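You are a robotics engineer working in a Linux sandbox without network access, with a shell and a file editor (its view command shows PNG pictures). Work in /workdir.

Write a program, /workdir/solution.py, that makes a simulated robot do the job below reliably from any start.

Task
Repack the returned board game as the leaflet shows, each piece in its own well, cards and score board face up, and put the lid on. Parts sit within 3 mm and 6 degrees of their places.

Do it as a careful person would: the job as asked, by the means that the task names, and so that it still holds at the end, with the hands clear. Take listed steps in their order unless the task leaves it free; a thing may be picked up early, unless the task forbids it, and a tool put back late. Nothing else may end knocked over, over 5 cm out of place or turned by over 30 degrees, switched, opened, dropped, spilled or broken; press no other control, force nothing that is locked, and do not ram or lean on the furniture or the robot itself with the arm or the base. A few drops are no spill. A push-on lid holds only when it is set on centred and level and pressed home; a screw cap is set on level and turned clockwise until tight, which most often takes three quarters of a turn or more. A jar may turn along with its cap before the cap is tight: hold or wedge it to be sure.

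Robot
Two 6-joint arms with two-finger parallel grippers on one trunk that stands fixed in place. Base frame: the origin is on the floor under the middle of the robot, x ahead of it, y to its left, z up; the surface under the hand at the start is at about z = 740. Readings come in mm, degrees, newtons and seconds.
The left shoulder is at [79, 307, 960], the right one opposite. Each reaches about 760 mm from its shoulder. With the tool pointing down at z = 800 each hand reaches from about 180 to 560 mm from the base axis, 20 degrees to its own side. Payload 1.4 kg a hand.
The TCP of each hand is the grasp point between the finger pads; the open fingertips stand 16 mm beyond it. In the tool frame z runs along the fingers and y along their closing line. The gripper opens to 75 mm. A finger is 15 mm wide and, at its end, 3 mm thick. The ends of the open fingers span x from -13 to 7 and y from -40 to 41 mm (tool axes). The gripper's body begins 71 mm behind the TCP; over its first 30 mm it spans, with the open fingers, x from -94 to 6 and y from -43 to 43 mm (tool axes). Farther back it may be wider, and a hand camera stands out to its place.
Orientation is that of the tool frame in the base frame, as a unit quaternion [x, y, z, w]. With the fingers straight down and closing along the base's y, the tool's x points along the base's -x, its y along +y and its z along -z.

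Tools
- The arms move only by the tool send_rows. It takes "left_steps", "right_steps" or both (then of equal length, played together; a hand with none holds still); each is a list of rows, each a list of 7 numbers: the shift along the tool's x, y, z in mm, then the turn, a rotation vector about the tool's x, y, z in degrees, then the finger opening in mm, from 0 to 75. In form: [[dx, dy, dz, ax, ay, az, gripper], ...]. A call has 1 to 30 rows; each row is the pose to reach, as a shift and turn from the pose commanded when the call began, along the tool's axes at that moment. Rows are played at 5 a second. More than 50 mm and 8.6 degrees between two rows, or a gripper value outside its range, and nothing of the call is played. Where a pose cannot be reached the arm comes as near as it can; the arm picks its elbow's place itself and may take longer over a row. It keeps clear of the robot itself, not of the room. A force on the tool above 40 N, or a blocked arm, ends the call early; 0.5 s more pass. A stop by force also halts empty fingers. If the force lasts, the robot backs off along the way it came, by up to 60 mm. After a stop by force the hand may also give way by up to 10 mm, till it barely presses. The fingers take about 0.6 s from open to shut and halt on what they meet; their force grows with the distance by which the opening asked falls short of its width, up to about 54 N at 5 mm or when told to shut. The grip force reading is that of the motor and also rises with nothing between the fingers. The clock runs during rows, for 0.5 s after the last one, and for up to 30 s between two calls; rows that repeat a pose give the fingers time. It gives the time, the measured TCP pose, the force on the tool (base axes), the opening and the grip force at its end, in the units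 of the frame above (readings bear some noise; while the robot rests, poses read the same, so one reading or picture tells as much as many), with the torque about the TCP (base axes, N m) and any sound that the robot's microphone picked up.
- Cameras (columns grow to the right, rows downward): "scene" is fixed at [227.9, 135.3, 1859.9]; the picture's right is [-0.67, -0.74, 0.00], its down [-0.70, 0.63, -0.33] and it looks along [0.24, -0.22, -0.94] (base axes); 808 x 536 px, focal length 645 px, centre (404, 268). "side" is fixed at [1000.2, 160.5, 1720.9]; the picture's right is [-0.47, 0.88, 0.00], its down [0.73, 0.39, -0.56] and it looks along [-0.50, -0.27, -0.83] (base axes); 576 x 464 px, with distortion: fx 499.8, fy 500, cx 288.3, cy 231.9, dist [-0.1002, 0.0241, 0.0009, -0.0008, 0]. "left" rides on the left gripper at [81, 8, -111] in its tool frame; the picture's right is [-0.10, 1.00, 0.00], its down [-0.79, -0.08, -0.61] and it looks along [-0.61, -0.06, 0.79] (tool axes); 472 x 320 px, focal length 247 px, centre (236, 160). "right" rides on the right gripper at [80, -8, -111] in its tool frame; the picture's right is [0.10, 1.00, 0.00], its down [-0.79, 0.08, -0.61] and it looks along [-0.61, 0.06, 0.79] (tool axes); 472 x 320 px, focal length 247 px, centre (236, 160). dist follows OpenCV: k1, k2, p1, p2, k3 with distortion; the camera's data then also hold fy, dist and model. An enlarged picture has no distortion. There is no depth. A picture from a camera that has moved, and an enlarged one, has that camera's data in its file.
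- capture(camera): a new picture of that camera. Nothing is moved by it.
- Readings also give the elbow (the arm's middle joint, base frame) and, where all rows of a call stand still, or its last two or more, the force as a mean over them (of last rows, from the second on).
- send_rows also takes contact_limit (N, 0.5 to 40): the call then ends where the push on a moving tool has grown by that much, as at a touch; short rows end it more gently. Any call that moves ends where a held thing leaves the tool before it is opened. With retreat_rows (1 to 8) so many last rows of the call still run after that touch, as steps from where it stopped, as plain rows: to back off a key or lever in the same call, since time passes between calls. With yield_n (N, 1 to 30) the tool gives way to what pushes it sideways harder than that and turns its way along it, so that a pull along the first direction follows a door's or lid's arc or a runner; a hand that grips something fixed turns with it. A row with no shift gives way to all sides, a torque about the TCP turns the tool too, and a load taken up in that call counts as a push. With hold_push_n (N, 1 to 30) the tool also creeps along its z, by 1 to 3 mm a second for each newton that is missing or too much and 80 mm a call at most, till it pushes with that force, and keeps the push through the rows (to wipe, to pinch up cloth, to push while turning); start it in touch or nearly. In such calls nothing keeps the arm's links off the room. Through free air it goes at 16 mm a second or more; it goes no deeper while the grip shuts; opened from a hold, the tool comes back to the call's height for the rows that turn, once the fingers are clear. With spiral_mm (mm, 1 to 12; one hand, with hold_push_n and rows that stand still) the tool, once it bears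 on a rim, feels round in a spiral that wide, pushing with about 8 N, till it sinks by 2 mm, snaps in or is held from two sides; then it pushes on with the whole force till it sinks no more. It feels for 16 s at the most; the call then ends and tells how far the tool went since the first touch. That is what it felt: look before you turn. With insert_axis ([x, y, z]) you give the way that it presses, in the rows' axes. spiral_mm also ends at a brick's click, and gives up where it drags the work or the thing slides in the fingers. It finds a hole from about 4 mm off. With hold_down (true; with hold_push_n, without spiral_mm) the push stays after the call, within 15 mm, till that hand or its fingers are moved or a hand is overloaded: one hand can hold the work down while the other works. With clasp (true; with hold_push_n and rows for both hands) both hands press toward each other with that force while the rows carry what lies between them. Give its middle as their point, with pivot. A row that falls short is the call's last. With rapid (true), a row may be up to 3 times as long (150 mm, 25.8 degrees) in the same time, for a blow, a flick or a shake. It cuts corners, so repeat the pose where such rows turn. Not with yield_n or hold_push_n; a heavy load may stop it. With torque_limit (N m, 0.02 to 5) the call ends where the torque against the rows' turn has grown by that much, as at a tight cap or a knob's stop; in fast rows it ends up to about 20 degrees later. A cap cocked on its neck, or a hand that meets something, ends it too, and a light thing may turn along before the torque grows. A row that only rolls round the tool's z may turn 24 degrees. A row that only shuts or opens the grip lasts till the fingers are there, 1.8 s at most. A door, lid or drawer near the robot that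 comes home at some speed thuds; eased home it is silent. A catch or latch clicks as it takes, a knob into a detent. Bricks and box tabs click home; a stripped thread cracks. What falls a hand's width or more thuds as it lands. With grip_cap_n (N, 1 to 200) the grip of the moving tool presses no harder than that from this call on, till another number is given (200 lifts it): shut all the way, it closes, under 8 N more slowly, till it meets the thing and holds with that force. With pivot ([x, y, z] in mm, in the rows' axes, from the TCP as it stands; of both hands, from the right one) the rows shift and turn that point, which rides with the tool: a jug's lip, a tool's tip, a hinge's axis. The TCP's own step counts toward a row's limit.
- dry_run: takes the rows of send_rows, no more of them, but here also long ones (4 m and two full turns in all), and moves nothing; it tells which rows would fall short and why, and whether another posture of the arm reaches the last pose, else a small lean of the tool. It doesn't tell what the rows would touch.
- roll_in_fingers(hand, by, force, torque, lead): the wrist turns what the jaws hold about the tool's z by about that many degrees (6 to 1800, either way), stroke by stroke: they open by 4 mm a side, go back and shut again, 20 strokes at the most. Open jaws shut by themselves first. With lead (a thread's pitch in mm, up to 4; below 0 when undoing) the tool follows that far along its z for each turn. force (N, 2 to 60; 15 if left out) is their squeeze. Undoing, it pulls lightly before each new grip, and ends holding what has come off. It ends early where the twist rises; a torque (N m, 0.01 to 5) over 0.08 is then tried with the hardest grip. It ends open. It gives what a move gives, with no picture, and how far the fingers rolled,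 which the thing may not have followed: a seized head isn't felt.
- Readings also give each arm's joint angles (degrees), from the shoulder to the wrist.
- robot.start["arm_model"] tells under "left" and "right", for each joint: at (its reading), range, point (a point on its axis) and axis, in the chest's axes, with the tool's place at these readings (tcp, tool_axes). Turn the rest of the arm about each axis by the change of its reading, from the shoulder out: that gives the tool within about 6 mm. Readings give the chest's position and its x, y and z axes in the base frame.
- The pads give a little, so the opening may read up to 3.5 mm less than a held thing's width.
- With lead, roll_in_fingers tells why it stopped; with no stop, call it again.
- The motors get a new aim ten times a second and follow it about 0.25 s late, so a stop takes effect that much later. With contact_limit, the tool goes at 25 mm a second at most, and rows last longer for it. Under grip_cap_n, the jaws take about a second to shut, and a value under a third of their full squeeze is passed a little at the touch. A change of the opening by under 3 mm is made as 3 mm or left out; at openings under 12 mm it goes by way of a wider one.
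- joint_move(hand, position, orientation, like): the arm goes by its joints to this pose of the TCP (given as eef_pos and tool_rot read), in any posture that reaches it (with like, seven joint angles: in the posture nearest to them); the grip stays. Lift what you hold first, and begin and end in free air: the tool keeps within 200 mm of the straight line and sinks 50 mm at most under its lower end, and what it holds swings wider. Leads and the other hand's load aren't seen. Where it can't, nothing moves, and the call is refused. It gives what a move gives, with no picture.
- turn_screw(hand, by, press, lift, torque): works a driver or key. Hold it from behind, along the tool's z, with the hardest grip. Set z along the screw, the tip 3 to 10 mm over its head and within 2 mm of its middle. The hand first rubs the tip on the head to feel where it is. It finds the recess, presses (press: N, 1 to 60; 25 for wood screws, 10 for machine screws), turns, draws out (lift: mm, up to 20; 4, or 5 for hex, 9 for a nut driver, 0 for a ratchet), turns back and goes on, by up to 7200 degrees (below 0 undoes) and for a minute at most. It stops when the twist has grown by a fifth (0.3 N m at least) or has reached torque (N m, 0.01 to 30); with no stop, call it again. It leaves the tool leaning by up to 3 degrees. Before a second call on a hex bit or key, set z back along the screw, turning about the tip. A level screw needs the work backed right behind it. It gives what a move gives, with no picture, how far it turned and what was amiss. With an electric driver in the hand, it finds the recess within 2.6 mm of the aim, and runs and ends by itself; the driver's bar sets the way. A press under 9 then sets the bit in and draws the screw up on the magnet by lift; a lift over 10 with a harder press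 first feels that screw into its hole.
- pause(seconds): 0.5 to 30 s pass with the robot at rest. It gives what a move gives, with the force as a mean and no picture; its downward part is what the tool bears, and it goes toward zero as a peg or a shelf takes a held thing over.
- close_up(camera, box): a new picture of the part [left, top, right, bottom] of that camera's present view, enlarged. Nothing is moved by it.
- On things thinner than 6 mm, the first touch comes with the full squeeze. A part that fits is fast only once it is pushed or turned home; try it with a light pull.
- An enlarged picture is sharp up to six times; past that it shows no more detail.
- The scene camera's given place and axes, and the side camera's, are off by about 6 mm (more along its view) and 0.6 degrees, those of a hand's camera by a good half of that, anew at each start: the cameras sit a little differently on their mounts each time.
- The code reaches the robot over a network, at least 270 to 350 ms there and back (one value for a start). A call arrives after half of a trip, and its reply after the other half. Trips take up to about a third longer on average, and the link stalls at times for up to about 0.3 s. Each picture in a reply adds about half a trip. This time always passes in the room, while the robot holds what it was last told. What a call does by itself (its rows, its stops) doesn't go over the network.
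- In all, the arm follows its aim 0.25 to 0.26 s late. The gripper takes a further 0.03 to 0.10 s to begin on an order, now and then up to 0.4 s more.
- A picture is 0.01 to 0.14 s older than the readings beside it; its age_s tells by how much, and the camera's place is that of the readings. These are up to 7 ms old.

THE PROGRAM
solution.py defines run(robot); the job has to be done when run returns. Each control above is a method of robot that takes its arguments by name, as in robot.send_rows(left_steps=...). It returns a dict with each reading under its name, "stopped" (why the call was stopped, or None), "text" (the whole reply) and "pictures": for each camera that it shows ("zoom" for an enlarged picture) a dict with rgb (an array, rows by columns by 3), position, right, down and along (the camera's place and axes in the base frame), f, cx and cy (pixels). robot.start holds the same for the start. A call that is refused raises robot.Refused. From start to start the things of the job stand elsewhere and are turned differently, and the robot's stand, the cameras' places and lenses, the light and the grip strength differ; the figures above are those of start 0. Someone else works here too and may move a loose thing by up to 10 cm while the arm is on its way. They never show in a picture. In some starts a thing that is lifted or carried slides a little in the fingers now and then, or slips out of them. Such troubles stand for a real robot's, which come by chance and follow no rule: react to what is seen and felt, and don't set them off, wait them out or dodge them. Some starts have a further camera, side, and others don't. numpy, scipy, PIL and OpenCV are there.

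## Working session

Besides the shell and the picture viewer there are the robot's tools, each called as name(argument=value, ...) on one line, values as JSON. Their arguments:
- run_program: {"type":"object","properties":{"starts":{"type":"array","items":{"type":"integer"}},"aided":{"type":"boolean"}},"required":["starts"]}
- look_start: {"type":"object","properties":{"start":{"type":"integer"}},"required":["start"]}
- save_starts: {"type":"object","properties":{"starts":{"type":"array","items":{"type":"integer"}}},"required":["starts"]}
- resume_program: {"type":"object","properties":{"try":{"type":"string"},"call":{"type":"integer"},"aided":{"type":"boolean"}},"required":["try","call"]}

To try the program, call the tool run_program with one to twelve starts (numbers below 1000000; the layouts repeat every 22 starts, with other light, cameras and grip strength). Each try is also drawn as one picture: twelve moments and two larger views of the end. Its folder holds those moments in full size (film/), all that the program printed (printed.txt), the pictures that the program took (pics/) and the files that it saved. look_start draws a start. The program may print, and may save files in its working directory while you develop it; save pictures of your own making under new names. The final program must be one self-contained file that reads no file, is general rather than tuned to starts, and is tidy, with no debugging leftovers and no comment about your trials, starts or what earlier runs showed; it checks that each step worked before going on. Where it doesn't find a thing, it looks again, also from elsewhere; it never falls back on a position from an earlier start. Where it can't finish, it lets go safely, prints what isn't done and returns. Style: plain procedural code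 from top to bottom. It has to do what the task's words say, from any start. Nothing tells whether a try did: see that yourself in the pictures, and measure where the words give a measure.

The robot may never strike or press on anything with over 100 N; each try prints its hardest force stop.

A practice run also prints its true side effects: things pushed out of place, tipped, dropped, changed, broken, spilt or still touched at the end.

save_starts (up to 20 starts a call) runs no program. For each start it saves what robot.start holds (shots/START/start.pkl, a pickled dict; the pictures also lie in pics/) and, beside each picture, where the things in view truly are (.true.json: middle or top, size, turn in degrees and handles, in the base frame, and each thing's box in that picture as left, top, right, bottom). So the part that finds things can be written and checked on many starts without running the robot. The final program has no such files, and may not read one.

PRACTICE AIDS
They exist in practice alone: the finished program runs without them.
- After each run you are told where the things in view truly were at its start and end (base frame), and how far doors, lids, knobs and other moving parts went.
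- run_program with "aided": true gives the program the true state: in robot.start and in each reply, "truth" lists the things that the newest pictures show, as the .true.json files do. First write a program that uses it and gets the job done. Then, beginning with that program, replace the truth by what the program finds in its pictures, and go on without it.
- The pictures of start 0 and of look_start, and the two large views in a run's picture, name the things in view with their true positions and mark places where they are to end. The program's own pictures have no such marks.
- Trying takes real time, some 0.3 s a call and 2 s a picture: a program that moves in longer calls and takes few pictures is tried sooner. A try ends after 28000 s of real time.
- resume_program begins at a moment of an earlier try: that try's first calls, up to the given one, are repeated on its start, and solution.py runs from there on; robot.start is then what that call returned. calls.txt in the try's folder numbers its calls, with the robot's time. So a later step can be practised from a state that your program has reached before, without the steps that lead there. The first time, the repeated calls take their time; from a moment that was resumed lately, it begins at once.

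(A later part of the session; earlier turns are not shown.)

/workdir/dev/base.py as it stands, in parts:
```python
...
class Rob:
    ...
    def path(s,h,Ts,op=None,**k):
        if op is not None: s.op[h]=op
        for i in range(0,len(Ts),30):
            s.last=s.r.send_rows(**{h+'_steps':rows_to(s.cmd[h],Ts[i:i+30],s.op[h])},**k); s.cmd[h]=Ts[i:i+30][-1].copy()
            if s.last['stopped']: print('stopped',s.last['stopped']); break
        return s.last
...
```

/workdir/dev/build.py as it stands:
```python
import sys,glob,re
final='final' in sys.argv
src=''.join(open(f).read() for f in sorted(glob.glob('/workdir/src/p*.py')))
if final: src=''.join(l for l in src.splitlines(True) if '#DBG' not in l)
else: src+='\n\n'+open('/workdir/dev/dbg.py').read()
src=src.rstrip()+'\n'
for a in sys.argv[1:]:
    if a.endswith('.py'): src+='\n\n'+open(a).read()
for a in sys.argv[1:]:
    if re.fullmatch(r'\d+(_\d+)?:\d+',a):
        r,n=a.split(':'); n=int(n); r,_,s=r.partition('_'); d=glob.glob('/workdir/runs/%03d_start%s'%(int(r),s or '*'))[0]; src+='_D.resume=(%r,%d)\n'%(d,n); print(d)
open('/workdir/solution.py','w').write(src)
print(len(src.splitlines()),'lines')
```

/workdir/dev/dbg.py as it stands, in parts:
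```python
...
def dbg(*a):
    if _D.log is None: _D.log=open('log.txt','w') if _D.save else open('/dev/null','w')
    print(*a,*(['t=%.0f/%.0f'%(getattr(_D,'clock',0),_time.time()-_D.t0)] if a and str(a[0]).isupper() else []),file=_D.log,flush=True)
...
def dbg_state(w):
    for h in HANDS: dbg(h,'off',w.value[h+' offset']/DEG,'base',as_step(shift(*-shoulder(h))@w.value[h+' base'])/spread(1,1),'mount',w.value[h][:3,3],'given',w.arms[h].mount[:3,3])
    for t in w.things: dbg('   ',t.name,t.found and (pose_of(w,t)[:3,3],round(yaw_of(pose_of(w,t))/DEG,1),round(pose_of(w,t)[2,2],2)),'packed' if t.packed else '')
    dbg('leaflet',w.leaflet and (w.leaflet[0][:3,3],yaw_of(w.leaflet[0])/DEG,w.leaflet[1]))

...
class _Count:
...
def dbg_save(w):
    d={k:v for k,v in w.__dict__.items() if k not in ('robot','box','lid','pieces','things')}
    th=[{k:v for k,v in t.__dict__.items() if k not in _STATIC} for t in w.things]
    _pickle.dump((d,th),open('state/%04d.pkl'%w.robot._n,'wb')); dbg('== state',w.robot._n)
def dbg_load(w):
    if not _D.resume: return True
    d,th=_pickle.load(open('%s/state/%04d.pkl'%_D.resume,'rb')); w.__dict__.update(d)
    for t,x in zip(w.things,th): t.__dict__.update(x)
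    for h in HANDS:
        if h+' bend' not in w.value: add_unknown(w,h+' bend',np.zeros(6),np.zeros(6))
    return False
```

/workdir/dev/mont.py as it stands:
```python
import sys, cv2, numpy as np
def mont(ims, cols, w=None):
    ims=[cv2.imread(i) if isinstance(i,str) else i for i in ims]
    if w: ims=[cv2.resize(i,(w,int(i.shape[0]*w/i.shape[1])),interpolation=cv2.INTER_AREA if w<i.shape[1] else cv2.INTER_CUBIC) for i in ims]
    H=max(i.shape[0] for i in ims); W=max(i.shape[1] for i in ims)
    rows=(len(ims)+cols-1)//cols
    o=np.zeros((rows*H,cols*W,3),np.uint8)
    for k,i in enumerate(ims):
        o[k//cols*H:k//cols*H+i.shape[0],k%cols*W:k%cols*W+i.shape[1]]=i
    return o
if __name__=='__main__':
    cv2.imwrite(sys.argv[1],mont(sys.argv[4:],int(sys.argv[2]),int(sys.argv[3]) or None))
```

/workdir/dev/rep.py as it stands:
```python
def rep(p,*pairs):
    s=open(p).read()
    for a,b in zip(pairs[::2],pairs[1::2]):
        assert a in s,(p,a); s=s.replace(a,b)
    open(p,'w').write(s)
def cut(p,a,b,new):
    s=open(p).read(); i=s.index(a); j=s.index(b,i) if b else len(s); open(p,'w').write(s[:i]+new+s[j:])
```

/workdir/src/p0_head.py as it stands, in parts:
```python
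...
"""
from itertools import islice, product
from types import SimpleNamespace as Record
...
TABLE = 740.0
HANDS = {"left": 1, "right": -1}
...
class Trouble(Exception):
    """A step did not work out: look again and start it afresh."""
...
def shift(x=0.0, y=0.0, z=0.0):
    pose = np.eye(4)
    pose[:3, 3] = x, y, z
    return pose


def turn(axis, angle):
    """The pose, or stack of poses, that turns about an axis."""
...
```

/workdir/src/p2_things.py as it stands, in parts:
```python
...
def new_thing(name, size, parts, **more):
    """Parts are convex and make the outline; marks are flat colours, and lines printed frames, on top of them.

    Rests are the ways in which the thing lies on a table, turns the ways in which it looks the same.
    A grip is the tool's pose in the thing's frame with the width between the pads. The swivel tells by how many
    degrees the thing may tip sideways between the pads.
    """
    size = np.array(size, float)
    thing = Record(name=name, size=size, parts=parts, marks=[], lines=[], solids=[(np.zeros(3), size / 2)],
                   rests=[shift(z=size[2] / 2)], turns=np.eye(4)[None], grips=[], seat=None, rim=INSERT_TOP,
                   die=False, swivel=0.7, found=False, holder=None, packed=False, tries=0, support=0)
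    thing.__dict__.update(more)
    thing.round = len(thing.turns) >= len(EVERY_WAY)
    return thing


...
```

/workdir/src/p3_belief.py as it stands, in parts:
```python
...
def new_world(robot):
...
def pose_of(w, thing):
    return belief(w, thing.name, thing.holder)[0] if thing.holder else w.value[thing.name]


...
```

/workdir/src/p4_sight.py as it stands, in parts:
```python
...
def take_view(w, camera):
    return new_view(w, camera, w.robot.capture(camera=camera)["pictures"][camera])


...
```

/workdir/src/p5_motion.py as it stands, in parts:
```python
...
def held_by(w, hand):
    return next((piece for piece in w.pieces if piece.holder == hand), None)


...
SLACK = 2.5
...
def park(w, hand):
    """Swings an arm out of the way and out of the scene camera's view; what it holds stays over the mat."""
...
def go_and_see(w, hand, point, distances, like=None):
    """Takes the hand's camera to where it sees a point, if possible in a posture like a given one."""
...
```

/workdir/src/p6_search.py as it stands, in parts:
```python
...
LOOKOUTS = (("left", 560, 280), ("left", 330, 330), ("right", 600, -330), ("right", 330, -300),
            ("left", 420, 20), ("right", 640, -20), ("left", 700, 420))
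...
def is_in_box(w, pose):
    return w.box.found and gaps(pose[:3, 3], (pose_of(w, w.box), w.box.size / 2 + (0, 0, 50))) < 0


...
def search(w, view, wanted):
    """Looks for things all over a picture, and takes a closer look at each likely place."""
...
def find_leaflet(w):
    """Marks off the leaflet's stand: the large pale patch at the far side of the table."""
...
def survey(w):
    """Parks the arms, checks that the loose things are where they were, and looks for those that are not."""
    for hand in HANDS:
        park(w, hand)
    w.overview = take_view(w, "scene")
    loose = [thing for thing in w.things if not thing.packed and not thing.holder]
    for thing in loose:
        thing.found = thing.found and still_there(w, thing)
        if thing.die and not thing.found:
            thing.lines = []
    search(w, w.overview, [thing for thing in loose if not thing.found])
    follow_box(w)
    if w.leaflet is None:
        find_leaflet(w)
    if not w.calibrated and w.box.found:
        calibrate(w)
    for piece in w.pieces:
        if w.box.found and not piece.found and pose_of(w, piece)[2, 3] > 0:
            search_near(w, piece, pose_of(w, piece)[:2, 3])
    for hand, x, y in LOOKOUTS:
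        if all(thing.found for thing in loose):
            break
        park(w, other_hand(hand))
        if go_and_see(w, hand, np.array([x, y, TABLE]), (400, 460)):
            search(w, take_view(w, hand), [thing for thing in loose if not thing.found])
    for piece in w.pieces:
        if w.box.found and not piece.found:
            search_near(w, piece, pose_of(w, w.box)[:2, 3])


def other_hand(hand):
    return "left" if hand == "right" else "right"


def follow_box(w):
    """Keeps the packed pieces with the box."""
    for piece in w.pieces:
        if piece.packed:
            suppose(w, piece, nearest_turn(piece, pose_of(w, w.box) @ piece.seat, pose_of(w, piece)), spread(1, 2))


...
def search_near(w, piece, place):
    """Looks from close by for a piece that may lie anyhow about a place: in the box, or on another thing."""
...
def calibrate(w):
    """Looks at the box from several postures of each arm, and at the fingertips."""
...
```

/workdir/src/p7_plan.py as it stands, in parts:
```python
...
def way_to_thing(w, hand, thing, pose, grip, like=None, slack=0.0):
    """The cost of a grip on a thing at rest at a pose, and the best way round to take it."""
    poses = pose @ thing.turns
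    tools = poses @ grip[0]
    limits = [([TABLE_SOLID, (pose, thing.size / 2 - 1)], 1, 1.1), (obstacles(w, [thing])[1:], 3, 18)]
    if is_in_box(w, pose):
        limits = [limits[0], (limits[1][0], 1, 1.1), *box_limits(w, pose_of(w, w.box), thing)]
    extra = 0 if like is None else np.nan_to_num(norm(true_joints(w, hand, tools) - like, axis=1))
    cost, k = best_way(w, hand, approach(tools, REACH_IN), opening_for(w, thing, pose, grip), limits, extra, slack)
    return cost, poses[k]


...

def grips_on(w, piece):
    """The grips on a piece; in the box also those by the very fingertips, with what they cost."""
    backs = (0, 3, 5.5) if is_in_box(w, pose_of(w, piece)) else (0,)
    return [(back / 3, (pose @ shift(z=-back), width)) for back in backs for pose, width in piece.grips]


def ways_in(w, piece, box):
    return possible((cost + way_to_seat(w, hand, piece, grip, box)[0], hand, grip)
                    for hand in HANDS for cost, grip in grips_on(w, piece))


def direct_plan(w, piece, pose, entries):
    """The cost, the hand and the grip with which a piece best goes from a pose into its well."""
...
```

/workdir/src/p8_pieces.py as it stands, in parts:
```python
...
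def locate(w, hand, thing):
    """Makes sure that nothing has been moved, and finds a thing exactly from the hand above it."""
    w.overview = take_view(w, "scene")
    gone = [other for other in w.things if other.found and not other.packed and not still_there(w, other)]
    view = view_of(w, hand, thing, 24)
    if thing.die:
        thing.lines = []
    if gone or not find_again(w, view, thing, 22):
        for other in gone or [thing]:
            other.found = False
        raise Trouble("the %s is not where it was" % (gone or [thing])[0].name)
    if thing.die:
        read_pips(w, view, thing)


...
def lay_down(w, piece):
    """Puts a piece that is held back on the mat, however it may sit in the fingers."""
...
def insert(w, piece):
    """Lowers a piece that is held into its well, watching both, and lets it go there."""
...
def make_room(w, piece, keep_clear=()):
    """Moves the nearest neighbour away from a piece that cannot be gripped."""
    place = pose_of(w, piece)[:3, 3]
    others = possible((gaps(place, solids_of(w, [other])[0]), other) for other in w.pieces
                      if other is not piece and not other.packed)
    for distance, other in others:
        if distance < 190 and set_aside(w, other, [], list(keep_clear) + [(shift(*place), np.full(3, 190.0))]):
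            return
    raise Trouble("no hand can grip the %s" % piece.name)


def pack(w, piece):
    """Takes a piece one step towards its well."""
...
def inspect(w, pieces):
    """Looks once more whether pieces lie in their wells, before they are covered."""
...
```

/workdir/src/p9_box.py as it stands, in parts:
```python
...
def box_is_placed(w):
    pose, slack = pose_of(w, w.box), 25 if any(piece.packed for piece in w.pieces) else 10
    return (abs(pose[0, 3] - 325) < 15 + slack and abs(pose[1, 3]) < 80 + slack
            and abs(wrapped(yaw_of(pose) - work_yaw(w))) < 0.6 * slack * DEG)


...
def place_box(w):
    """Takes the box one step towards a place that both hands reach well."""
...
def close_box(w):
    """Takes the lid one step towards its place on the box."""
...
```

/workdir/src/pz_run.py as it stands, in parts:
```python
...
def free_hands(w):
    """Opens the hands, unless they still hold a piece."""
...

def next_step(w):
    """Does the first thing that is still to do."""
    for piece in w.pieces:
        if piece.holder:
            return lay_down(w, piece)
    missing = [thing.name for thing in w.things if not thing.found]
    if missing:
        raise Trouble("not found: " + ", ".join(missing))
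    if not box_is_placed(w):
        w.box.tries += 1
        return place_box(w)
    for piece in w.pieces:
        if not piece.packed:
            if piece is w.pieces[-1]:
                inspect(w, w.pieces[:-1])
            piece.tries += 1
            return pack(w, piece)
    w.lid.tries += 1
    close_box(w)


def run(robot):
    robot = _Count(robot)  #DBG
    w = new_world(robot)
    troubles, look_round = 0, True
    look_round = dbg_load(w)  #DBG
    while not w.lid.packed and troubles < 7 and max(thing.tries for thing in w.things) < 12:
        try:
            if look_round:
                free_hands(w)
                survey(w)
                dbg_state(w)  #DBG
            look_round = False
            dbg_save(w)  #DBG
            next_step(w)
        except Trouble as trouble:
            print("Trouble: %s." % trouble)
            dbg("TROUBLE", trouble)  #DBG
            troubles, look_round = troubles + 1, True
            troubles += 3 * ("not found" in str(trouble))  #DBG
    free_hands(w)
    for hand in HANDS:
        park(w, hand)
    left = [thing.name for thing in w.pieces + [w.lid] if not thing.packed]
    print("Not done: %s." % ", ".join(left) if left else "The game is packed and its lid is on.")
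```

```bash
cd /workdir && cat > /tmp/e.py <<'E'
import sys; sys.path.insert(0,'dev')
from rep import *
rep('src/p2_things.py','packed=False, tries=0, support=0)','packed=False, doubted=False,\n                   tries=0, failures=0, support=0)')
p='src/p6_search.py'
cut(p,'    search(w, w.overview, [thing for thing in loose if not thing.found])\n','def other_hand','''    search(w, w.overview, [thing for thing in loose if not thing.found and not thing.doubted])
    follow_box(w)
    if w.leaflet is None:
        find_leaflet(w)
    if not w.calibrated and w.box.found:
        calibrate(w)
    for piece in w.pieces:
        if w.box.found and not piece.found and pose_of(w, piece)[2, 3] > 0:
            search_near(w, piece, pose_of(w, piece)[:2, 3])
    for hand, x, y in LOOKOUTS:
        if all(thing.found for thing in loose):
            break
        park(w, other_hand(hand))
        if go_and_see(w, hand, np.array([x, y, TABLE]), (400, 460)):
            search(w, take_view(w, hand), [thing for thing in loose if not thing.found])
    for piece in w.pieces:
        piece.doubted = False
        for base in (w.box, w.lid, w.pieces[-1]):
            if w.box.found and base.found and not base.packed and not piece.found:
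                search_near(w, piece, pose_of(w, base)[:2, 3])


''')
p='src/p7_plan.py'
rep(p,'''    extra = 0 if like is None else''','''    slack = max(slack, min(thing.failures / 2, SLACK - 0.5))
    extra = 0 if like is None else''')
cut(p,'def grips_on(','def ways_in','''def grips_on(w, piece):
    """The grips on a piece, with what they cost; in the box also those by the very fingertips.

    After failures the costs are shuffled, so that another grip gets its turn.
    """
    backs = (0, 3, 5.5) if is_in_box(w, pose_of(w, piece)) else (0,)
    chance = np.random.default_rng(piece.failures)
    return [(back / 3 + chance.uniform(0, np.clip(piece.failures - 1, 0, 2)), (pose @ shift(z=-back), width))
            for back in backs for pose, width in piece.grips]


''')
p='src/p8_pieces.py'
rep(p,'''        for other in gone or [thing]:
            other.found = False
''','''        for other in gone or [thing]:
            other.found = False
        thing.doubted = not gone and thing.size.max() < 100
''','''    raise Trouble("no hand can grip the %s" % piece.name)''','''    piece.found, piece.doubted = False, piece.size.max() < 100
    raise Trouble("no hand can grip the %s" % piece.name)''')
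p='src/pz_run.py'
cut(p,'def next_step(w):',None,'''def next_thing(w):
    """The thing whose turn it is."""
    if w.box.found and not box_is_placed(w):
        return w.box
    return next(thing for thing in w.pieces + [w.lid] if not thing.packed)


def next_step(w):
    """Does the first thing that is still to do."""
    for piece in w.pieces:
        if piece.holder:
            return lay_down(w, piece)
    missing = [thing.name for thing in w.things if not thing.found]
    if missing:
        raise Trouble("not found: " + ", ".join(missing))
    thing = next_thing(w)
    thing.tries += 1
    if thing is w.box:
        return place_box(w)
    if thing is w.lid:
        return close_box(w)
    if thing is w.pieces[-1]:
        inspect(w, w.pieces[:-1])
    pack(w, thing)


def finish(w):
    """Puts down what is still held and takes the hands away."""
    steps = [(free_hands,)] + [(lay_down, piece) for piece in w.pieces if piece.holder]
    for step, *details in steps + [(set_fingers, hand, 75) for hand in HANDS] + [(park, hand) for hand in HANDS]:
        try:
            step(w, *details)
        except Trouble as trouble:
            print("Trouble: %s." % trouble)


def run(robot):
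    robot = _Count(robot)  #DBG
    w = new_world(robot)
    look_round = True
    look_round = dbg_load(w)  #DBG
    while not w.lid.packed and all(thing.failures < 7 and thing.tries < 14 for thing in w.things):
        try:
            if look_round:
                free_hands(w)
                survey(w)
                dbg_state(w)  #DBG
            look_round = False
            dbg_save(w)  #DBG
            next_step(w)
        except Trouble as trouble:
            print("Trouble: %s." % trouble)
            dbg("TROUBLE", trouble)  #DBG
            next_thing(w).failures += 1
            next_thing(w).failures += 2 * ("not found" in str(trouble))  #DBG
            look_round = True
    finish(w)
    left = [thing.name for thing in w.pieces + [w.lid] if not thing.packed]
    print("Not done: %s." % ", ".join(left) if left else "The game is packed and its lid is on.")
''')
E
python /tmp/e.py && python dev/build.py && sh dev/f.sh "8" "16"
```

```text
2500 lines
8 24s [310.   0.] tim:r+54>^ DRAGr50 pur:l+42> tub:r+54> fir:l+32> red:r+54> PULLr50 [ 490. -100.] LID 0.5 [12, 0]
16 14s [310.   0.] blu:l+0> DRAGr50 tim:l+54>^ fir:r+49> PULLl50 [664. 188.] sec:l+42> gre:l+42> PULLr50 [ 490. -100.] LID 0.5 [12, 0]
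```

```bash
cd /workdir && cat > /tmp/e.py <<'E'
import sys; sys.path.insert(0,'dev')
from rep import *
cut('src/pz_run.py','    steps = [(free_hands,)]','def run(robot)','''    for hand in HANDS:
        for _ in range(3):
            with suppress(Trouble):
                free_hands(w)
                if held_by(w, hand):
                    lay_down(w, held_by(w, hand))
                park(w, hand)
                break


''')
rep('src/p0_head.py','from itertools','from contextlib import suppress\nfrom itertools')
E
python /tmp/e.py && python dev/build.py
```

```text
2503 lines
```

run_program(starts=[17,19,20,21,22,28])

```text
start 17: the program ran to its end; ended at 1229 s after 711 calls; force stops 0; side effects: none; picture: runs/037_start17/film.png
truly, at the start (base frame, mm): blue game box middle [367.0, -106.0, 764.0], turned -176.0 degrees; game pawn middle [371.0, 91.0, 756.0], turned 12.0 degrees; game pawn middle [485.0, 182.0, 756.0], turned -90.0 degrees; game pawn middle [510.0, 400.0, 756.0], turned 33.0 degrees; game pawn middle [688.0, 314.0, 756.0], turned 107.0 degrees; game die middle [581.0, 435.0, 749.0], turned -102.0 degrees; game die middle [417.0, 312.0, 749.0], turned 108.0 degrees; sand timer middle [347.0, 47.0, 775.0], turned 155.0 degrees; token tub middle [547.0, 64.0, 753.0], turned -79.0 degrees; card pack middle [629.0, -71.0, 749.0], turned 77.0 degrees; card pack middle [639.0, 141.0, 749.0], turned 46.0 degrees; score board middle [607.0, -209.0, 746.0], turned -17.0 degrees; picture lid middle [589.0, -393.0, 756.0], turned -165.0 degrees
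truly, at the end (base frame, mm): blue game box middle [306.0, -83.0, 764.0], turned -90.0 degrees; game pawn middle [264.0, 3.0, 761.0], turned -18.0 degrees; game pawn middle [263.0, -28.0, 761.0], turned -179.0 degrees; game pawn middle [264.0, -61.0, 761.0], turned -115.0 degrees; game pawn middle [263.0, -91.0, 761.0], turned 51.0 degrees; game die middle [256.0, -164.0, 762.0], turned 179.0 degrees; game die middle [255.0, -128.0, 762.0], turned 89.0 degrees; sand timer middle [287.0, -145.0, 761.0], turned 0.0 degrees; token tub middle [337.0, -162.0, 759.0], turned -124.0 degrees; card pack middle [337.0, -20.0, 763.0], turned -91.0 degrees; card pack middle [338.0, -98.0, 763.0], turned 89.0 degrees; score board middle [336.0, -83.0, 778.0], turned -90.0 degrees; picture lid middle [503.0, -121.0, 756.0], turned -114.0 degrees
Trouble: the lid has not come along.
Trouble: the lid has not come along.
Trouble: the lid has not come along.
Trouble: the lid has not come along.
Trouble: the lid has not come along.
Trouble: the lid has not come along.
Trouble: the lid has not come along.
Not done: lid.

start 19: the program ran to its end; ended at 1024 s after 631 calls; force stops 0; side effects: none; picture: runs/037_start19/film.png
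truly, at the start (base frame, mm): blue game box middle [339.0, -118.0, 764.0], turned -173.0 degrees; game pawn middle [448.0, 172.0, 756.0], turned -150.0 degrees; game pawn middle [597.0, 327.0, 756.0], turned -147.0 degrees; game pawn middle [444.0, 124.0, 756.0], turned 117.0 degrees; game pawn middle [396.0, 225.0, 756.0], turned 13.0 degrees; game die middle [548.0, 208.0, 749.0], turned 66.0 degrees; game die middle [376.0, 41.0, 749.0], turned 79.0 degrees; sand timer middle [533.0, 57.0, 775.0], turned 150.0 degrees; token tub middle [510.0, -24.0, 753.0], turned -28.0 degrees; card pack middle [607.0, 10.0, 749.0], turned 171.0 degrees; card pack middle [599.0, -144.0, 749.0], turned -172.0 degrees; score board middle [519.0, -262.0, 746.0], turned -171.0 degrees; picture lid middle [652.0, -454.0, 756.0], turned -85.0 degrees
truly, at the end (base frame, mm): blue game box middle [317.0, -6.0, 764.0], turned -89.0 degrees; game pawn middle [272.0, 79.0, 761.0], turned 90.0 degrees; game pawn middle [272.0, 48.0, 761.0], turned 83.0 degrees; game pawn middle [273.0, 17.0, 761.0], turned 44.0 degrees; game pawn middle [274.0, -14.0, 761.0], turned -61.0 degrees; game die middle [268.0, -89.0, 762.0], turned -180.0 degrees; game die middle [267.0, -52.0, 762.0], turned 1.0 degrees; sand timer middle [300.0, -69.0, 761.0], turned -179.0 degrees; token tub middle [349.0, -85.0, 759.0], turned 152.0 degrees; card pack middle [348.0, 58.0, 763.0], turned 92.0 degrees; card pack middle [348.0, -20.0, 763.0], turned -89.0 degrees; score board middle [348.0, -5.0, 778.0], turned -89.0 degrees; picture lid middle [318.0, -6.0, 774.0], turned -89.0 degrees
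The game is packed and its lid is on.

start 20: the program ran to its end; ended at 1133 s after 680 calls; force stops 0; side effects: none; picture: runs/037_start20/film.png
truly, at the start (base frame, mm): blue game box middle [497.0, -126.0, 764.0], turned -97.0 degrees; game pawn middle [543.0, 265.0, 756.0], turned 65.0 degrees; game pawn middle [359.0, -109.0, 756.0], turned -5.0 degrees; game pawn middle [550.0, 44.0, 756.0], turned -62.0 degrees; game pawn middle [664.0, -131.0, 756.0], turned -86.0 degrees; game die middle [432.0, 60.0, 749.0], turned -1.0 degrees; game die middle [362.0, -2.0, 749.0], turned -43.0 degrees; sand timer middle [581.0, 162.0, 775.0], turned 119.0 degrees; token tub middle [672.0, -77.0, 753.0], turned 64.0 degrees; card pack middle [482.0, 131.0, 749.0], turned 116.0 degrees; card pack middle [476.0, 330.0, 749.0], turned -108.0 degrees; score board middle [347.0, -256.0, 746.0], turned 80.0 degrees; picture lid middle [606.0, -475.0, 756.0], turned -90.0 degrees
truly, at the end (base frame, mm): blue game box middle [307.0, -4.0, 764.0], turned -89.0 degrees; game pawn middle [262.0, 81.0, 761.0], turned -84.0 degrees; game pawn middle [262.0, 49.0, 761.0], turned 68.0 degrees; game pawn middle [263.0, 19.0, 761.0], turned 101.0 degrees; game pawn middle [263.0, -13.0, 761.0], turned -11.0 degrees; game die middle [257.0, -50.0, 762.0], turned 92.0 degrees; game die middle [257.0, -86.0, 762.0], turned 0.0 degrees; sand timer middle [291.0, -67.0, 761.0], turned -179.0 degrees; token tub middle [341.0, -83.0, 759.0], turned -27.0 degrees; card pack middle [337.0, 60.0, 763.0], turned 91.0 degrees; card pack middle [339.0, -17.0, 763.0], turned 91.0 degrees; score board middle [337.0, -5.0, 778.0], turned -89.0 degrees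; picture lid middle [308.0, -4.0, 774.0], turned -89.0 degrees
Trouble: the timer is not where it was.
Trouble: the timer is not where it was.
The game is packed and its lid is on.

start 21: the program ran to its end; ended at 566 s after 249 calls; force stops 0; side effects: none; picture: runs/037_start21/film.png
truly, at the start (base frame, mm): blue game box middle [612.0, -71.0, 764.0], turned 108.0 degrees; game pawn middle [563.0, 271.0, 756.0], turned -51.0 degrees; game pawn middle [342.0, 261.0, 756.0], turned -71.0 degrees; game pawn middle [571.0, 193.0, 756.0], turned -146.0 degrees; game pawn middle [428.0, -125.0, 756.0], turned -142.0 degrees; game die middle [523.0, 240.0, 749.0], turned -137.0 degrees; game die middle [422.0, 60.0, 749.0], turned 156.0 degrees; sand timer middle [631.0, 289.0, 775.0], turned -141.0 degrees; token tub middle [514.0, 333.0, 753.0], turned -103.0 degrees; card pack middle [713.0, 303.0, 749.0], turned 139.0 degrees; card pack middle [543.0, 432.0, 749.0], turned 86.0 degrees; score board middle [309.0, -149.0, 746.0], turned 77.0 degrees; picture lid middle [572.0, -397.0, 756.0], turned -85.0 degrees
truly, at the end (base frame, mm): blue game box middle [314.0, -1.0, 764.0], turned -91.0 degrees; game pawn middle [563.0, 271.0, 756.0], turned -51.0 degrees; game pawn middle [342.0, 261.0, 756.0], turned -71.0 degrees; game pawn middle [571.0, 193.0, 756.0], turned -146.0 degrees; game pawn middle [428.0, -125.0, 756.0], turned -142.0 degrees; game die middle [523.0, 240.0, 749.0], turned -137.0 degrees; game die middle [410.0, 240.0, 749.0], turned 179.0 degrees; sand timer middle [631.0, 289.0, 775.0], turned -141.0 degrees; token tub middle [514.0, 333.0, 753.0], turned -103.0 degrees; card pack middle [712.0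, 304.0, 749.0], turned 141.0 degrees; card pack middle [502.0, 467.0, 749.0], turned 101.0 degrees; score board middle [328.0, -401.0, 746.0], turned 59.0 degrees; picture lid middle [572.0, -397.0, 756.0], turned -85.0 degrees
Trouble: the hands do not see the box where it was.
Trouble: the orange cards has not come along.
Trouble: the orange cards has not come along.
Trouble: the orange cards has not come along.
Trouble: the orange cards has not come along.
Trouble: the orange cards has not come along.
Trouble: the orange cards has not come along.
Not done: orange cards, purple cards, tub, timer, first die, second die, green pawn, red pawn, blue pawn, yellow pawn, score board, lid.

start 22: the program ran to its end; ended at 1112 s after 651 calls; force stops 0; side effects: none; picture: runs/037_start22/film.png
truly, at the start (base frame, mm): blue game box middle [520.0, -90.0, 764.0], turned -90.0 degrees; game pawn middle [540.0, 180.0, 756.0], turned 149.0 degrees; game pawn middle [454.0, 135.0, 756.0], turned -132.0 degrees; game pawn middle [630.0, 105.0, 756.0], turned -15.0 degrees; game pawn middle [590.0, 267.0, 756.0], turned -69.0 degrees; game die middle [345.0, -62.0, 749.0], turned 5.0 degrees; game die middle [477.0, -233.0, 749.0], turned -30.0 degrees; sand timer middle [536.0, 254.0, 775.0], turned -60.0 degrees; token tub middle [538.0, 127.0, 753.0], turned 75.0 degrees; card pack middle [653.0, -49.0, 749.0], turned 141.0 degrees; card pack middle [455.0, 295.0, 749.0], turned 108.0 degrees; score board middle [288.0, -284.0, 746.0], turned -58.0 degrees; picture lid middle [549.0, -427.0, 756.0], turned 106.0 degrees
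truly, at the end (base frame, mm): blue game box middle [314.0, -1.0, 764.0], turned 93.0 degrees; game pawn middle [361.0, -83.0, 761.0], turned 120.0 degrees; game pawn middle [359.0, -52.0, 761.0], turned 126.0 degrees; game pawn middle [357.0, -21.0, 761.0], turned -116.0 degrees; game pawn middle [355.0, 10.0, 761.0], turned -21.0 degrees; game die middle [359.0, 84.0, 762.0], turned 93.0 degrees; game die middle [362.0, 48.0, 762.0], turned -86.0 degrees; sand timer middle [326.0, 63.0, 761.0], turned -177.0 degrees; token tub middle [279.0, 76.0, 759.0], turned 151.0 degrees; card pack middle [286.0, -67.0, 763.0], turned 93.0 degrees; card pack middle [281.0, 12.0, 763.0], turned -87.0 degrees; score board middle [281.0, -4.0, 778.0], turned 93.0 degrees; picture lid middle [315.0, -1.0, 774.0], turned 93.0 degrees
Trouble: the second die is not where it was.
The game is packed and its lid is on.

start 28: the program ran to its end; ended at 1358 s after 741 calls; force stops 0; side effects: none; picture: runs/037_start28/film.png
truly, at the start (base frame, mm): blue game box middle [372.0, -287.0, 764.0], turned -81.0 degrees; game pawn middle [362.0, -112.0, 756.0], turned -17.0 degrees; game pawn middle [521.0, 123.0, 756.0], turned 120.0 degrees; game pawn middle [503.0, 59.0, 756.0], turned -139.0 degrees; game pawn middle [691.0, 314.0, 756.0], turned 8.0 degrees; game die middle [452.0, 58.0, 749.0], turned 158.0 degrees; game die middle [414.0, 156.0, 749.0], turned 163.0 degrees; sand timer middle [279.0, 95.0, 775.0], turned 60.0 degrees; token tub middle [653.0, -84.0, 753.0], turned 166.0 degrees; card pack middle [540.0, -44.0, 749.0], turned 20.0 degrees; card pack middle [662.0, 228.0, 749.0], turned 80.0 degrees; score board middle [473.0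, -489.0, 746.0], turned 175.0 degrees; picture lid middle [716.0, -501.0, 756.0], turned 61.0 degrees
truly, at the end (base frame, mm): blue game box middle [313.0, -43.0, 764.0], turned 89.0 degrees; game pawn middle [354.0, -129.0, 761.0], turned -90.0 degrees; game pawn middle [356.0, -97.0, 761.0], turned -137.0 degrees; game pawn middle [355.0, -66.0, 761.0], turned -170.0 degrees; game pawn middle [356.0, -36.0, 761.0], turned -97.0 degrees; game die middle [363.0, 3.0, 762.0], turned 178.0 degrees; game die middle [363.0, 39.0, 762.0], turned -91.0 degrees; sand timer middle [331.0, 18.0, 761.0], turned 180.0 degrees; token tub middle [281.0, 34.0, 759.0], turned -166.0 degrees; card pack middle [280.0, -107.0, 763.0], turned 89.0 degrees; card pack middle [282.0, -29.0, 763.0], turned -90.0 degrees; score board middle [280.0, -41.0, 778.0], turned 89.0 degrees; picture lid middle [725.0, -505.0, 756.0], turned 61.0 degrees
Trouble: the green pawn is not where it was.
Trouble: the lid has not come along.
Trouble: the lid has not come along.
Trouble: the lid has not come along.
Trouble: the lid has not come along.
Trouble: the lid has not come along.
Trouble: the lid has not come along.
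Trouble: the lid has not come along.
Not done: lid.
```

```bash
cd /workdir && for s in 17 28 21; do echo "--- $s"; grep -A14 -m2 "^PULL" runs/037_start$s/log.txt | grep -v "^    " | cut -c1-190; grep "^PULL\|^TROUBLE\|== state" runs/037_start$s/log.txt | tail -22 | grep -v TROUBLE| head -8; done
```

```text
--- 17
PULL score board right 50 [ 609.49 -210.61] [ 520.66 -225.06] 22.0 t=828/481
  again score board [0.75, 0.79] [0.99, 0.99, 0.99]
  fit 286 right score board f394 n347 share 0.99 step [1.03 2.34 0.76] [ 0.02 -0.16 -0.25] chi 0.8 
  fit 287 right score board f378 n307 share 0.99 step [0.33 2.23 0.56] [-0.02 -0.08  0.18] chi 1.9 
  again score board [0.8, 0.79] [0.94, 0.94, 0.94]
  fit 288 scene score board f2174 n425 share 0.94 step [-3.95 -1.46 -0.18] [ 0.1   0.04 -0.1 ] chi 0.5 
== state 514
  fit 289 right box f247 n320 share 0.92 step [ 3.17 -1.71 -1.02] [-0.32 -0.44  0.18] chi 4.4 
  fit 290 right box f639 n115 share 0.70 step [ 0.3   0.11 -0.87] [-0.29  0.05  0.11] chi 3.6 
  fit 291 right orange cards f639 n223 share 0.79 step [-0.51 -0.29  0.37] [0.35 1.14 0.17] chi 1.4 
SEAT orange cards True 0.79 [ 0.28 -0.49  0.33] t=871/501
  fit 292 right box f684 n94 share 0.70 step [ 0.47 -0.58 -0.31] [-0.1  -0.03 -0.01] chi 3.2 
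  fit 293 right purple cards f684 n142 share 0.97 step [ 0.72 -0.55  0.54] [ 0.25  0.7  -0.1 ] chi 1.4 
SEAT purple cards True 0.97 [0.54 0.72 0.5 ] t=871/501
  fit 294 right tub f1046 n63 share 0.97 step [ 0.99 -0.92 -0.13] [0.89 1.17 0.01] chi 2.0 
--
PULL lid right 50 [ 591.52 -394.64] [ 490. -100.] 22.0 t=993/583
  again lid [0.74, 0.73] [0.76, 0.76, 0.76]
  fit 368 right lid f322 n211 share 0.76 step [-1.64  3.15  0.69] [-0.02 -0.11  0.01] chi 0.8 
  fit 369 right lid f247 n217 share 0.72 step [1.38 1.34 0.87] [-0.12 -0.12  0.12] chi 1.8 
  play right t=1021 err [23.16  2.44 12.41] F [-2.4, -5.7, 13.5] 
  again lid [0.45, 0.5] [0.04, 0.05, 0.05]
  fit 370 scene lid f1983 n275 share 0.05 step [-17.84 -21.7   -0.14] [  0.01   0.01 -11.63] chi 1.8 REJECT
TROUBLE the lid has not come along t=1029/596
search scene lid [ 505. -120.  756.] -> lid [('lid', [0.77])]
  fit 371 scene lid f2737 n275 share 0.81 step [-1.19  0.62  0.94] [ 0.13 -0.1  -1.05] chi 1.6 
left off [ 0.07 -0.27 -0.29  0.12 -0.1  -1.39] base [ 1.75  2.82 -0.13  0.18 -0.53 -0.01] mount [  85.15   10.18 -112.99] given [  80.23    7.04 -111.04]
right off [ 0.73  0.52 -0.6  -2.42  2.65  0.81] base [-10.49   4.37   1.44   0.16  -1.12   0.18] mount [  79.23   -5.89 -107.46] given [  80.78   -8.79 -109.86]
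== state 548
== state 603
PULL lid right 50 [ 591.52 -394.64] [ 490. -100.] 22.0 t=993/583
== state 622
PULL lid right 50 [ 503.76 -119.32] [ 490. -100.] 10.0 t=1029/602
== state 637
PULL lid right 50 [ 503.59 -119.08] [ 490. -100.] 10.0 t=1062/621
== state 652
--- 28
PULL lid right 50 [ 711.21 -500.45] [ 490. -100.] 44.0 t=1034/535
  again lid [0.62, 0.52] [0.64, 0.64, 0.64]
  fit 347 right lid f247 n209 share 0.64 step [-0.66 -4.31 -0.46] [-0.14 -0.12 -0.64] chi 1.3 
  play right t=1049 err [ 1.   -0.1   3.41] F [-13.4, 4.6, 1.6] 
  fit 348 right lid f247 n239 share 0.65 step [ 1.28  1.93 -0.65] [-0.25 -0.13  0.14] chi 2.6 
  again lid [0.02, 0.02] [0.0]
  fit 349 scene lid f2546 n271 share 0.00 step [0. 0. 0.] [-0. -0. -0.] chi 0.0 REJECT
TROUBLE the lid has not come along t=1080/554
search scene lid [ 721. -504.  756.] -> lid [('lid', [0.74])]
  fit 350 scene lid f2287 n291 share 1.00 step [-1.12  0.17  0.7 ] [0.02 0.01 0.95] chi 1.0 
left off [ 0.64 -0.08 -0.58 -1.66  1.01 -0.8 ] base [-7.77  4.5  -1.64 -0.13 -0.85 -0.16] mount [  84.15    8.69 -116.85] given [  80.76    6.89 -110.97]
right off [-0.91  0.26 -0.12  3.08 -2.32  1.86] base [ 8.81  0.69 -4.05  0.2  -1.44 -0.23] mount [  84.65   -7.93 -109.71] given [  81.23   -8.19 -109.88]
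--
PULL lid right 50 [ 717.38 -506.31] [ 490. -100.] 51.0 t=1080/560
  again lid [0.58, 0.46] [0.68, 0.68, 0.68]
  fit 353 right lid f312 n205 share 0.68 step [ 0.05 -1.99 -0.05] [-0.01 -0.21 -0.23] chi 1.4 
  fit 354 right lid f247 n234 share 0.58 step [ 0.55  1.05 -0.93] [-0.08 -0.05  0.3 ] chi 1.8 
  again lid [0.02, 0.02] [0.0]
  fit 355 scene lid f2541 n271 share 0.00 step [0. 0. 0.] [ 0. -0. -0.] chi 0.0 REJECT
TROUBLE the lid has not come along t=1126/575
search scene lid [ 721. -504.  756.] -> lid [('lid', [0.74])]
  fit 356 scene lid f2287 n291 share 1.00 step [-0.75  0.21  0.4 ] [0.04 0.01 1.  ] chi 0.8 
left off [ 0.64 -0.09 -0.58 -1.67  1.   -0.8 ] base [-7.75  4.51 -1.66 -0.13 -0.85 -0.16] mount [  84.15    8.68 -116.85] given [  80.76    6.89 -110.97]
right off [-0.89  0.25 -0.1   3.08 -2.33  1.87] base [ 8.92  0.69 -4.05  0.18 -1.44 -0.23] mount [  84.64   -7.92 -109.7 ] given [  81.23   -8.19 -109.88]
== state 562
== state 613
PULL lid right 50 [ 711.21 -500.45] [ 490. -100.] 44.0 t=1034/535
== state 635
PULL lid right 50 [ 717.38 -506.31] [ 490. -100.] 51.0 t=1080/560
== state 653
PULL lid right 50 [ 717.69 -506.31] [ 490. -100.] 51.0 t=1126/582
== state 671
--- 21
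PULL orange cards left 50 [709.47 306.33] [650.95 374.7 ] 51.0 t=374/204
  again orange cards [0.86, 0.65] [0.95, 0.95, 0.95]
  fit 78 left orange cards f624 n220 share 0.95 step [-0.58  0.59  0.1 ] [-0.01 -0.07  0.11] chi 0.3 
  play left t=394 err [-1.33 -0.4   2.36] F [-14.1, -1.4, 2.8] 
  fit 79 left orange cards f897 n110 share 0.97 step [-0.02 -1.61  0.2 ] [ 0.11  0.11 -0.26] chi 1.7 
  again orange cards [0.46, 0.39] [0.39, 0.4, 0.0]
  fit 80 scene orange cards f3482 n267 share 0.40 step [ 39.82 -49.97  -0.03] [-0.04  0.06  0.46] chi 1.1 REJECT
TROUBLE the orange cards has not come along t=410/215
search scene orange cards [709. 300. 749.] -> orange cards [('orange cards', [0.77])]
  fit 81 scene orange cards f3583 n267 share 0.89 step [-0.59 -0.1  -0.78] [0.01 0.06 1.81] chi 0.7 
left off [-0.24  0.49 -0.07  1.28  0.26 -0.16] base [ 2.79 -0.51 -1.11  0.09 -1.18  0.06] mount [  79.38    4.17 -115.26] given [  80.56    7.06 -111.29]
right off [ 0.06  0.18  0.33 -0.36 -0.19 -3.25] base [ 1.15  2.85  1.75  0.18 -0.51  0.02] mount [  80.94   -7.23 -114.02] given [  81.01   -8.23 -109.91]
--
PULL orange cards left 50 [710.69 306.74] [652.13 375.09] 51.0 t=410/218
  again orange cards [0.87, 0.64] [0.95, 0.95, 0.95]
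  fit 82 left orange cards f622 n212 share 0.95 step [-1.46  1.08 -0.03] [-0.03 -0.08  0.04] chi 0.9 
  fit 83 left orange cards f897 n110 share 0.99 step [-0.3  -2.54 -0.06] [ 0.07  0.16 -0.33] chi 2.1 
  again orange cards [0.48, 0.4] [0.39, 0.06, 0.0]
  fit 84 scene orange cards f3484 n267 share 0.39 step [ 37.51 -49.3    0.04] [-0.02  0.03  0.27] chi 1.1 REJECT
TROUBLE the orange cards has not come along t=441/228
  there purple cards 0.64
  fit 85 scene purple cards f3587 n276 share 0.02 step [-2.37 -2.71  0.01] [-0.    0.01  2.11] chi 0.8 REJECT
search scene orange cards [709. 306. 749.] -> orange cards [('orange cards', [0.76])]
  fit 86 scene orange cards f3585 n267 share 0.88 step [-0.59  0.86 -0.64] [0.02 0.06 1.83] chi 0.7 
search scene purple cards [517. 456. 749.] -> purple cards [('purple cards', [0.89])]
  fit 87 scene purple cards f3583 n279 share 1.00 step [-1.09  0.82 -1.  ] [-0.21  0.11  1.54] chi 1.3 
left off [-0.22  0.49 -0.09  1.33  0.27 -0.14] base [ 3.   -0.17 -1.19  0.09 -1.17  0.05] mount [  79.4     4.18 -115.24] given [  80.56    7.06 -111.29]
right off [ 0.06  0.19  0.34 -0.37 -0.19 -3.25] base [ 1.19  2.96  1.76  0.18 -0.51  0.02] mount [  80.94   -7.23 -114.02] given [  81.01   -8.23 -109.91]
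== state 90
== state 110
== state 132
== state 148
== state 162
PULL orange cards left 50 [709.47 306.33] [650.95 374.7 ] 51.0 t=374/204
== state 178
PULL orange cards left 50 [710.69 306.74] [652.13 375.09] 51.0 t=410/218
```

```bash
cd /workdir && p(){ awk -v a=$2 -v b=$3 '$1>=a && $1<=b {printf "%s %s n%s dj",$1,$2,$3; for(i=0;i<6;i++) printf " %.1f",$(4+i)-$(10+i); printf " j"; for(i=0;i<6;i++) printf " %.0f",$(10+i); print " F",$16,$17,$18," p",$19,$20,$21}' runs/037_start$1/joints.txt; echo; }; p 17 603 637; p 28 613 653; p 21 162 178; p 19 520 560 | head -14
```

```text
604 right n1 dj -0.2 -0.1 -0.3 0.9 -0.1 0.3 j 41 32 94 57 87 -48 F 1.1 -0.4 -3.3  p 338.59 -75.27 848.56
605 right n27 dj -0.1 0.0 0.1 0.2 0.4 0.8 j -80 -5 100 85 90 -1 F 0.2 2.3 -2.6  p 84.12 -509.02 1020.16
609 right n20 dj 0.2 0.3 -0.6 -0.0 0.5 0.7 j -7 51 59 55 101 35 F -6.9 -0.3 -0.9  p 556.39 -364.62 862.3
612 right n9 dj -0.0 0.2 0.2 -0.9 -0.3 -0.5 j -8 57 61 48 100 35 F -11.0 2.0 2.3  p 567.01 -368.08 802.89
614 right n3 dj 0.0 0.3 -0.1 -0.4 -0.0 -0.3 j -8 59 60 47 100 34 F -10.1 2.2 1.5  p 568.69 -370.42 792.54
615 right n45 dj 0.4 0.2 1.1 3.0 -2.0 -1.0 j 11 42 95 19 92 7 F 5.8 -2.0 7.4  p 519.05 -207.64 788.41
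616 right n45 dj 0.4 1.1 0.2 4.2 -1.4 -0.8 j 22 41 96 18 85 -7 F -2.4 -5.7 13.5  p 486.77 -113.43 787.74
617 right n10 dj -0.3 -0.2 -0.2 0.4 0.2 -0.2 j 22 31 96 29 85 -7 F 0.3 0.7 -3.4  p 470.88 -119.41 858.39
618 right n20 dj -0.3 -0.3 0.2 0.5 0.3 0.3 j -80 -5 100 85 90 -0 F 0.6 -1.7 -0.1  p 85.47 -510.92 1019.22
625 right n23 dj 0.1 0.3 -0.4 0.1 0.7 0.6 j 19 54 52 77 96 88 F -10.4 -2.9 -1.7  p 501.25 -117.16 865.32
628 right n9 dj 0.1 0.2 0.2 -0.3 0.1 -0.3 j 18 58 59 66 97 87 F -4.9 -1.1 1.7  p 506.62 -120.34 803.15
630 right n3 dj 0.1 0.3 -0.3 -0.1 0.1 0.4 j 18 58 61 64 97 87 F 0.4 0.2 1.8  p 505.63 -122.08 790.69
631 right n21 dj 0.1 1.0 0.6 -1.4 -1.2 0.1 j 21 57 64 57 97 65 F -2.2 -3.2 14.3  p 495.6 -105.23 787.27
632 right n10 dj 0.0 -0.3 -0.3 0.4 0.2 0.4 j 22 52 56 70 97 66 F -1.0 -0.1 -3.2  p 490.85 -101.78 857.86
633 right n21 dj -0.7 -0.3 -0.3 0.9 -0.6 -1.2 j -79 -5 100 84 91 1 F 3.3 -3.9 2.6  p 84.66 -511.21 1017.51

614 right n1 dj 0.0 -0.1 -0.5 1.4 0.0 0.2 j 56 28 100 49 92 -35 F 0.2 0.4 -3.6  p 279.75 -35.96 846.96
615 right n27 dj -0.3 -0.4 0.2 0.4 -0.4 0.6 j -80 -5 100 85 90 -1 F 1.9 -4.1 0.3  p 104.43 -488.24 1016.74
619 right n22 dj -0.1 0.3 -0.3 -0.4 0.3 -0.7 j -17 52 65 17 90 -4 F -10.7 3.6 0.7  p 646.57 -482.21 858.36
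622 right n10 dj -0.1 0.7 -1.0 1.1 -0.3 -0.5 j -17 65 53 15 90 -4 F -13.4 4.6 1.6  p 675.97 -491.94 802.54
624 right n3 dj -0.1 0.3 0.3 -1.0 -0.3 -0.3 j -17 66 53 14 90 -4 F -0.4 0.3 3.9  p 676.9 -492.91 793.56
625 right n2 dj -0.1 0.3 -0.1 -0.1 -0.3 -0.3 j -17 66 53 14 90 -4 F 2.4 -0.3 2.3  p 676.58 -493.02 790.74
626 right n79 dj 0.2 -0.4 0.1 -0.7 0.8 0.7 j -23 35 119 -18 77 -20 F 4.5 -3.3 -2.9  p 501.49 -453.46 774.25
627 right n79 dj -0.0 0.1 -0.3 0.4 0.3 0.6 j 11 25 139 -31 93 -2 F -4.0 -1.6 3.9  p 454.84 -234.07 774.41
628 right n79 dj -0.0 0.1 -0.1 0.7 0.2 0.6 j 30 31 128 -25 102 8 F -4.3 -3.8 2.9  p 457.7 -109.11 776.58
629 right n9 dj 0.1 -0.4 0.5 0.2 0.3 0.4 j 31 14 131 -11 102 9 F 4.4 2.8 -3.3  p 433.29 -115.42 845.89
630 right n1 dj 0.0 -0.3 -0.1 0.8 -0.0 0.0 j 31 14 130 -11 102 9 F 0.2 0.0 -4.0  p 434.22 -115.42 848.82
631 right n21 dj -0.3 0.1 -0.4 0.8 -0.8 -0.7 j -80 -5 100 84 91 1 F 0.0 -0.6 -3.0  p 104.48 -487.34 1015.78
638 right n21 dj -0.1 0.5 -0.4 -0.5 -0.5 -0.4 j -22 51 71 7 75 -18 F -7.8 3.7 1.6  p 643.78 -507.85 856.42
641 right n10 dj 0.0 0.5 -0.3 0.4 0.4 0.3 j -21 64 58 6 76 -17 F -13.3 3.6 1.8  p 679.06 -507.77 802.65
643 right n3 dj 0.1 0.3 0.0 -1.1 0.5 0.6 j -21 65 59 5 76 -17 F -11.0 3.9 3.0  p 678.51 -506.84 790.75
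644 right n80 dj 0.0 -0.3 -0.3 -0.1 -0.4 -0.5 j -29 39 116 -18 60 -35 F 2.7 -1.9 -3.7  p 507.19 -473.35 773.92
645 right n80 dj 0.1 0.1 -0.2 -0.4 0.5 0.5 j 2 27 144 -42 75 -17 F -2.1 -1.1 3.1  p 454.32 -252.47 772.94
646 right n80 dj -0.0 0.3 -0.2 0.5 0.1 0.5 j 25 31 136 -41 87 -6 F -3.5 -2.3 2.6  p 459.13 -117.95 776.63
647 right n9 dj 0.0 -0.2 0.2 0.4 -0.3 -0.5 j 24 12 141 -27 87 -6 F 3.5 2.8 -1.7  p 433.34 -133.11 845.08
648 right n1 dj 0.2 -0.4 -0.3 0.9 0.0 -0.0 j 24 11 140 -26 87 -6 F -0.4 2.0 -3.9  p 433.99 -133.54 848.2
649 right n20 dj 0.1 -0.1 -0.3 1.0 0.5 0.6 j -80 -5 100 84 89 -1 F 0.1 0.9 -2.5  p 106.45 -488.26 1015.58

163 right n27 dj -0.1 -0.1 0.2 0.4 -0.1 0.6 j -80 -5 100 85 90 -1 F 1.7 -3.8 1.9  p 94.11 -499.36 1019.2
165 left n24 dj 0.1 -0.2 1.1 -1.6 -0.5 -0.5 j -12 60 55 27 52 -39 F -4.8 -0.7 2.0  p 665.26 346.28 842.52
168 left n10 dj 0.0 0.3 0.1 -0.8 0.3 0.4 j -9 71 46 23 54 -36 F -14.1 -1.4 2.8  p 690.81 322.22 787.92
170 left n3 dj 0.0 0.4 -0.1 -0.3 0.2 0.3 j -8 72 47 21 54 -36 F -2.3 0.9 3.1  p 691.12 320.86 776.76
171 left n21 dj -0.0 -0.5 0.4 -0.6 -0.4 -0.2 j -17 63 69 14 48 -46 F 10.0 4.1 -3.4  p 633.36 388.59 762.17
172 left n9 dj 0.0 -0.3 -0.3 0.2 -0.5 -0.2 j -20 53 72 24 47 -49 F 1.3 -0.3 -3.7  p 607.69 409.59 824.65
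173 left n1 dj 0.0 -0.0 -0.6 1.4 -0.1 0.0 j -20 51 71 26 47 -49 F 1.7 0.7 -2.5  p 608.98 409.97 847.18
174 left n21 dj -0.1 -0.1 0.3 0.2 0.7 0.8 j -80 -5 100 85 89 -1 F 0.6 4.5 2.1  p 96.13 495.92 1019.92

520 right n4 dj -0.0 -0.5 0.1 0.3 -0.0 -0.0 j 5 50 80 38 90 -7 F 2.8 1.1 -4.0  p 507.93 -263.58 776.34
521 right n2 dj 0.0 -0.4 -0.2 1.3 -0.0 0.0 j 5 46 76 45 90 -7 F 0.9 0.1 -3.1  p 510.24 -263.4 816.7
523 right n15 dj 0.2 -0.0 0.0 -0.4 0.0 -0.3 j 49 37 91 42 83 -44 F 2.9 3.7 0.0  p 341.51 -4.3 820.06
526 right n3 dj 0.1 0.1 -0.1 -0.5 -0.3 -0.3 j 49 38 91 41 83 -44 F -5.2 -5.4 0.8  p 341.47 -1.25 811.58
528 right n4 dj 0.1 0.3 -0.3 -0.1 0.1 0.4 j 49 39 92 40 83 -44 F -1.6 -2.0 1.7  p 341.46 -1.39 804.79
531 right n2 dj 0.0 0.3 -0.4 0.6 0.0 0.2 j 49 39 91 40 83 -44 F -4.6 -6.2 1.2  p 341.09 -1.35 804.45
532 right n2 dj 0.1 -0.2 -0.1 0.4 0.0 0.2 j 49 39 91 41 83 -44 F 2.7 2.9 -2.0  p 342.33 -0.04 806.28
533 right n2 dj 0.0 -0.3 -0.2 -0.2 0.0 0.2 j 49 39 91 40 83 -44 F 5.0 6.2 -2.6  p 341.05 -1.29 805.28
536 right n2 dj 0.0 0.2 -0.1 0.3 0.0 0.2 j 49 39 91 41 83 -44 F -5.5 -6.0 -0.2  p 341.81 -0.33 806.11
539 right n4 dj -0.0 0.1 0.0 -0.4 -0.1 -0.3 j 49 40 91 40 83 -44 F -3.0 -3.2 1.8  p 341.14 -1.0 801.34
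540 right n4 dj 0.0 0.2 0.0 -0.4 0.0 0.3 j 49 40 91 40 83 -44 F -1.4 -1.6 2.6  p 341.76 -0.38 797.8
543 right n6 dj -0.1 0.7 -0.1 -0.4 -0.1 -0.4 j 49 41 92 38 83 -44 F -5.5 -6.0 7.0  p 341.84 -0.3 791.48
544 right n3 dj -0.1 0.4 -0.4 0.0 -0.1 -0.3 j 49 41 92 38 83 -44 F -5.1 -5.0 1.4  p 341.05 -1.35 788.33
545 right n8 dj -0.1 -0.4 -0.2 0.4 -0.2 -0.4 j 49 37 90 44 83 -45 F 0.2 1.6 -3.1  p 340.45 -3.99 824.85
```

```bash
cd /workdir && python dev/mont.py v/a.png 3 600 runs/037_start17/dbg/0369.jpg runs/037_start28/dbg/0348.jpg runs/037_start21/dbg/0079.jpg  runs/037_start17/film/10* runs/037_start28/film/09* runs/037_start21/film/09*
```

```text
(no output)
```

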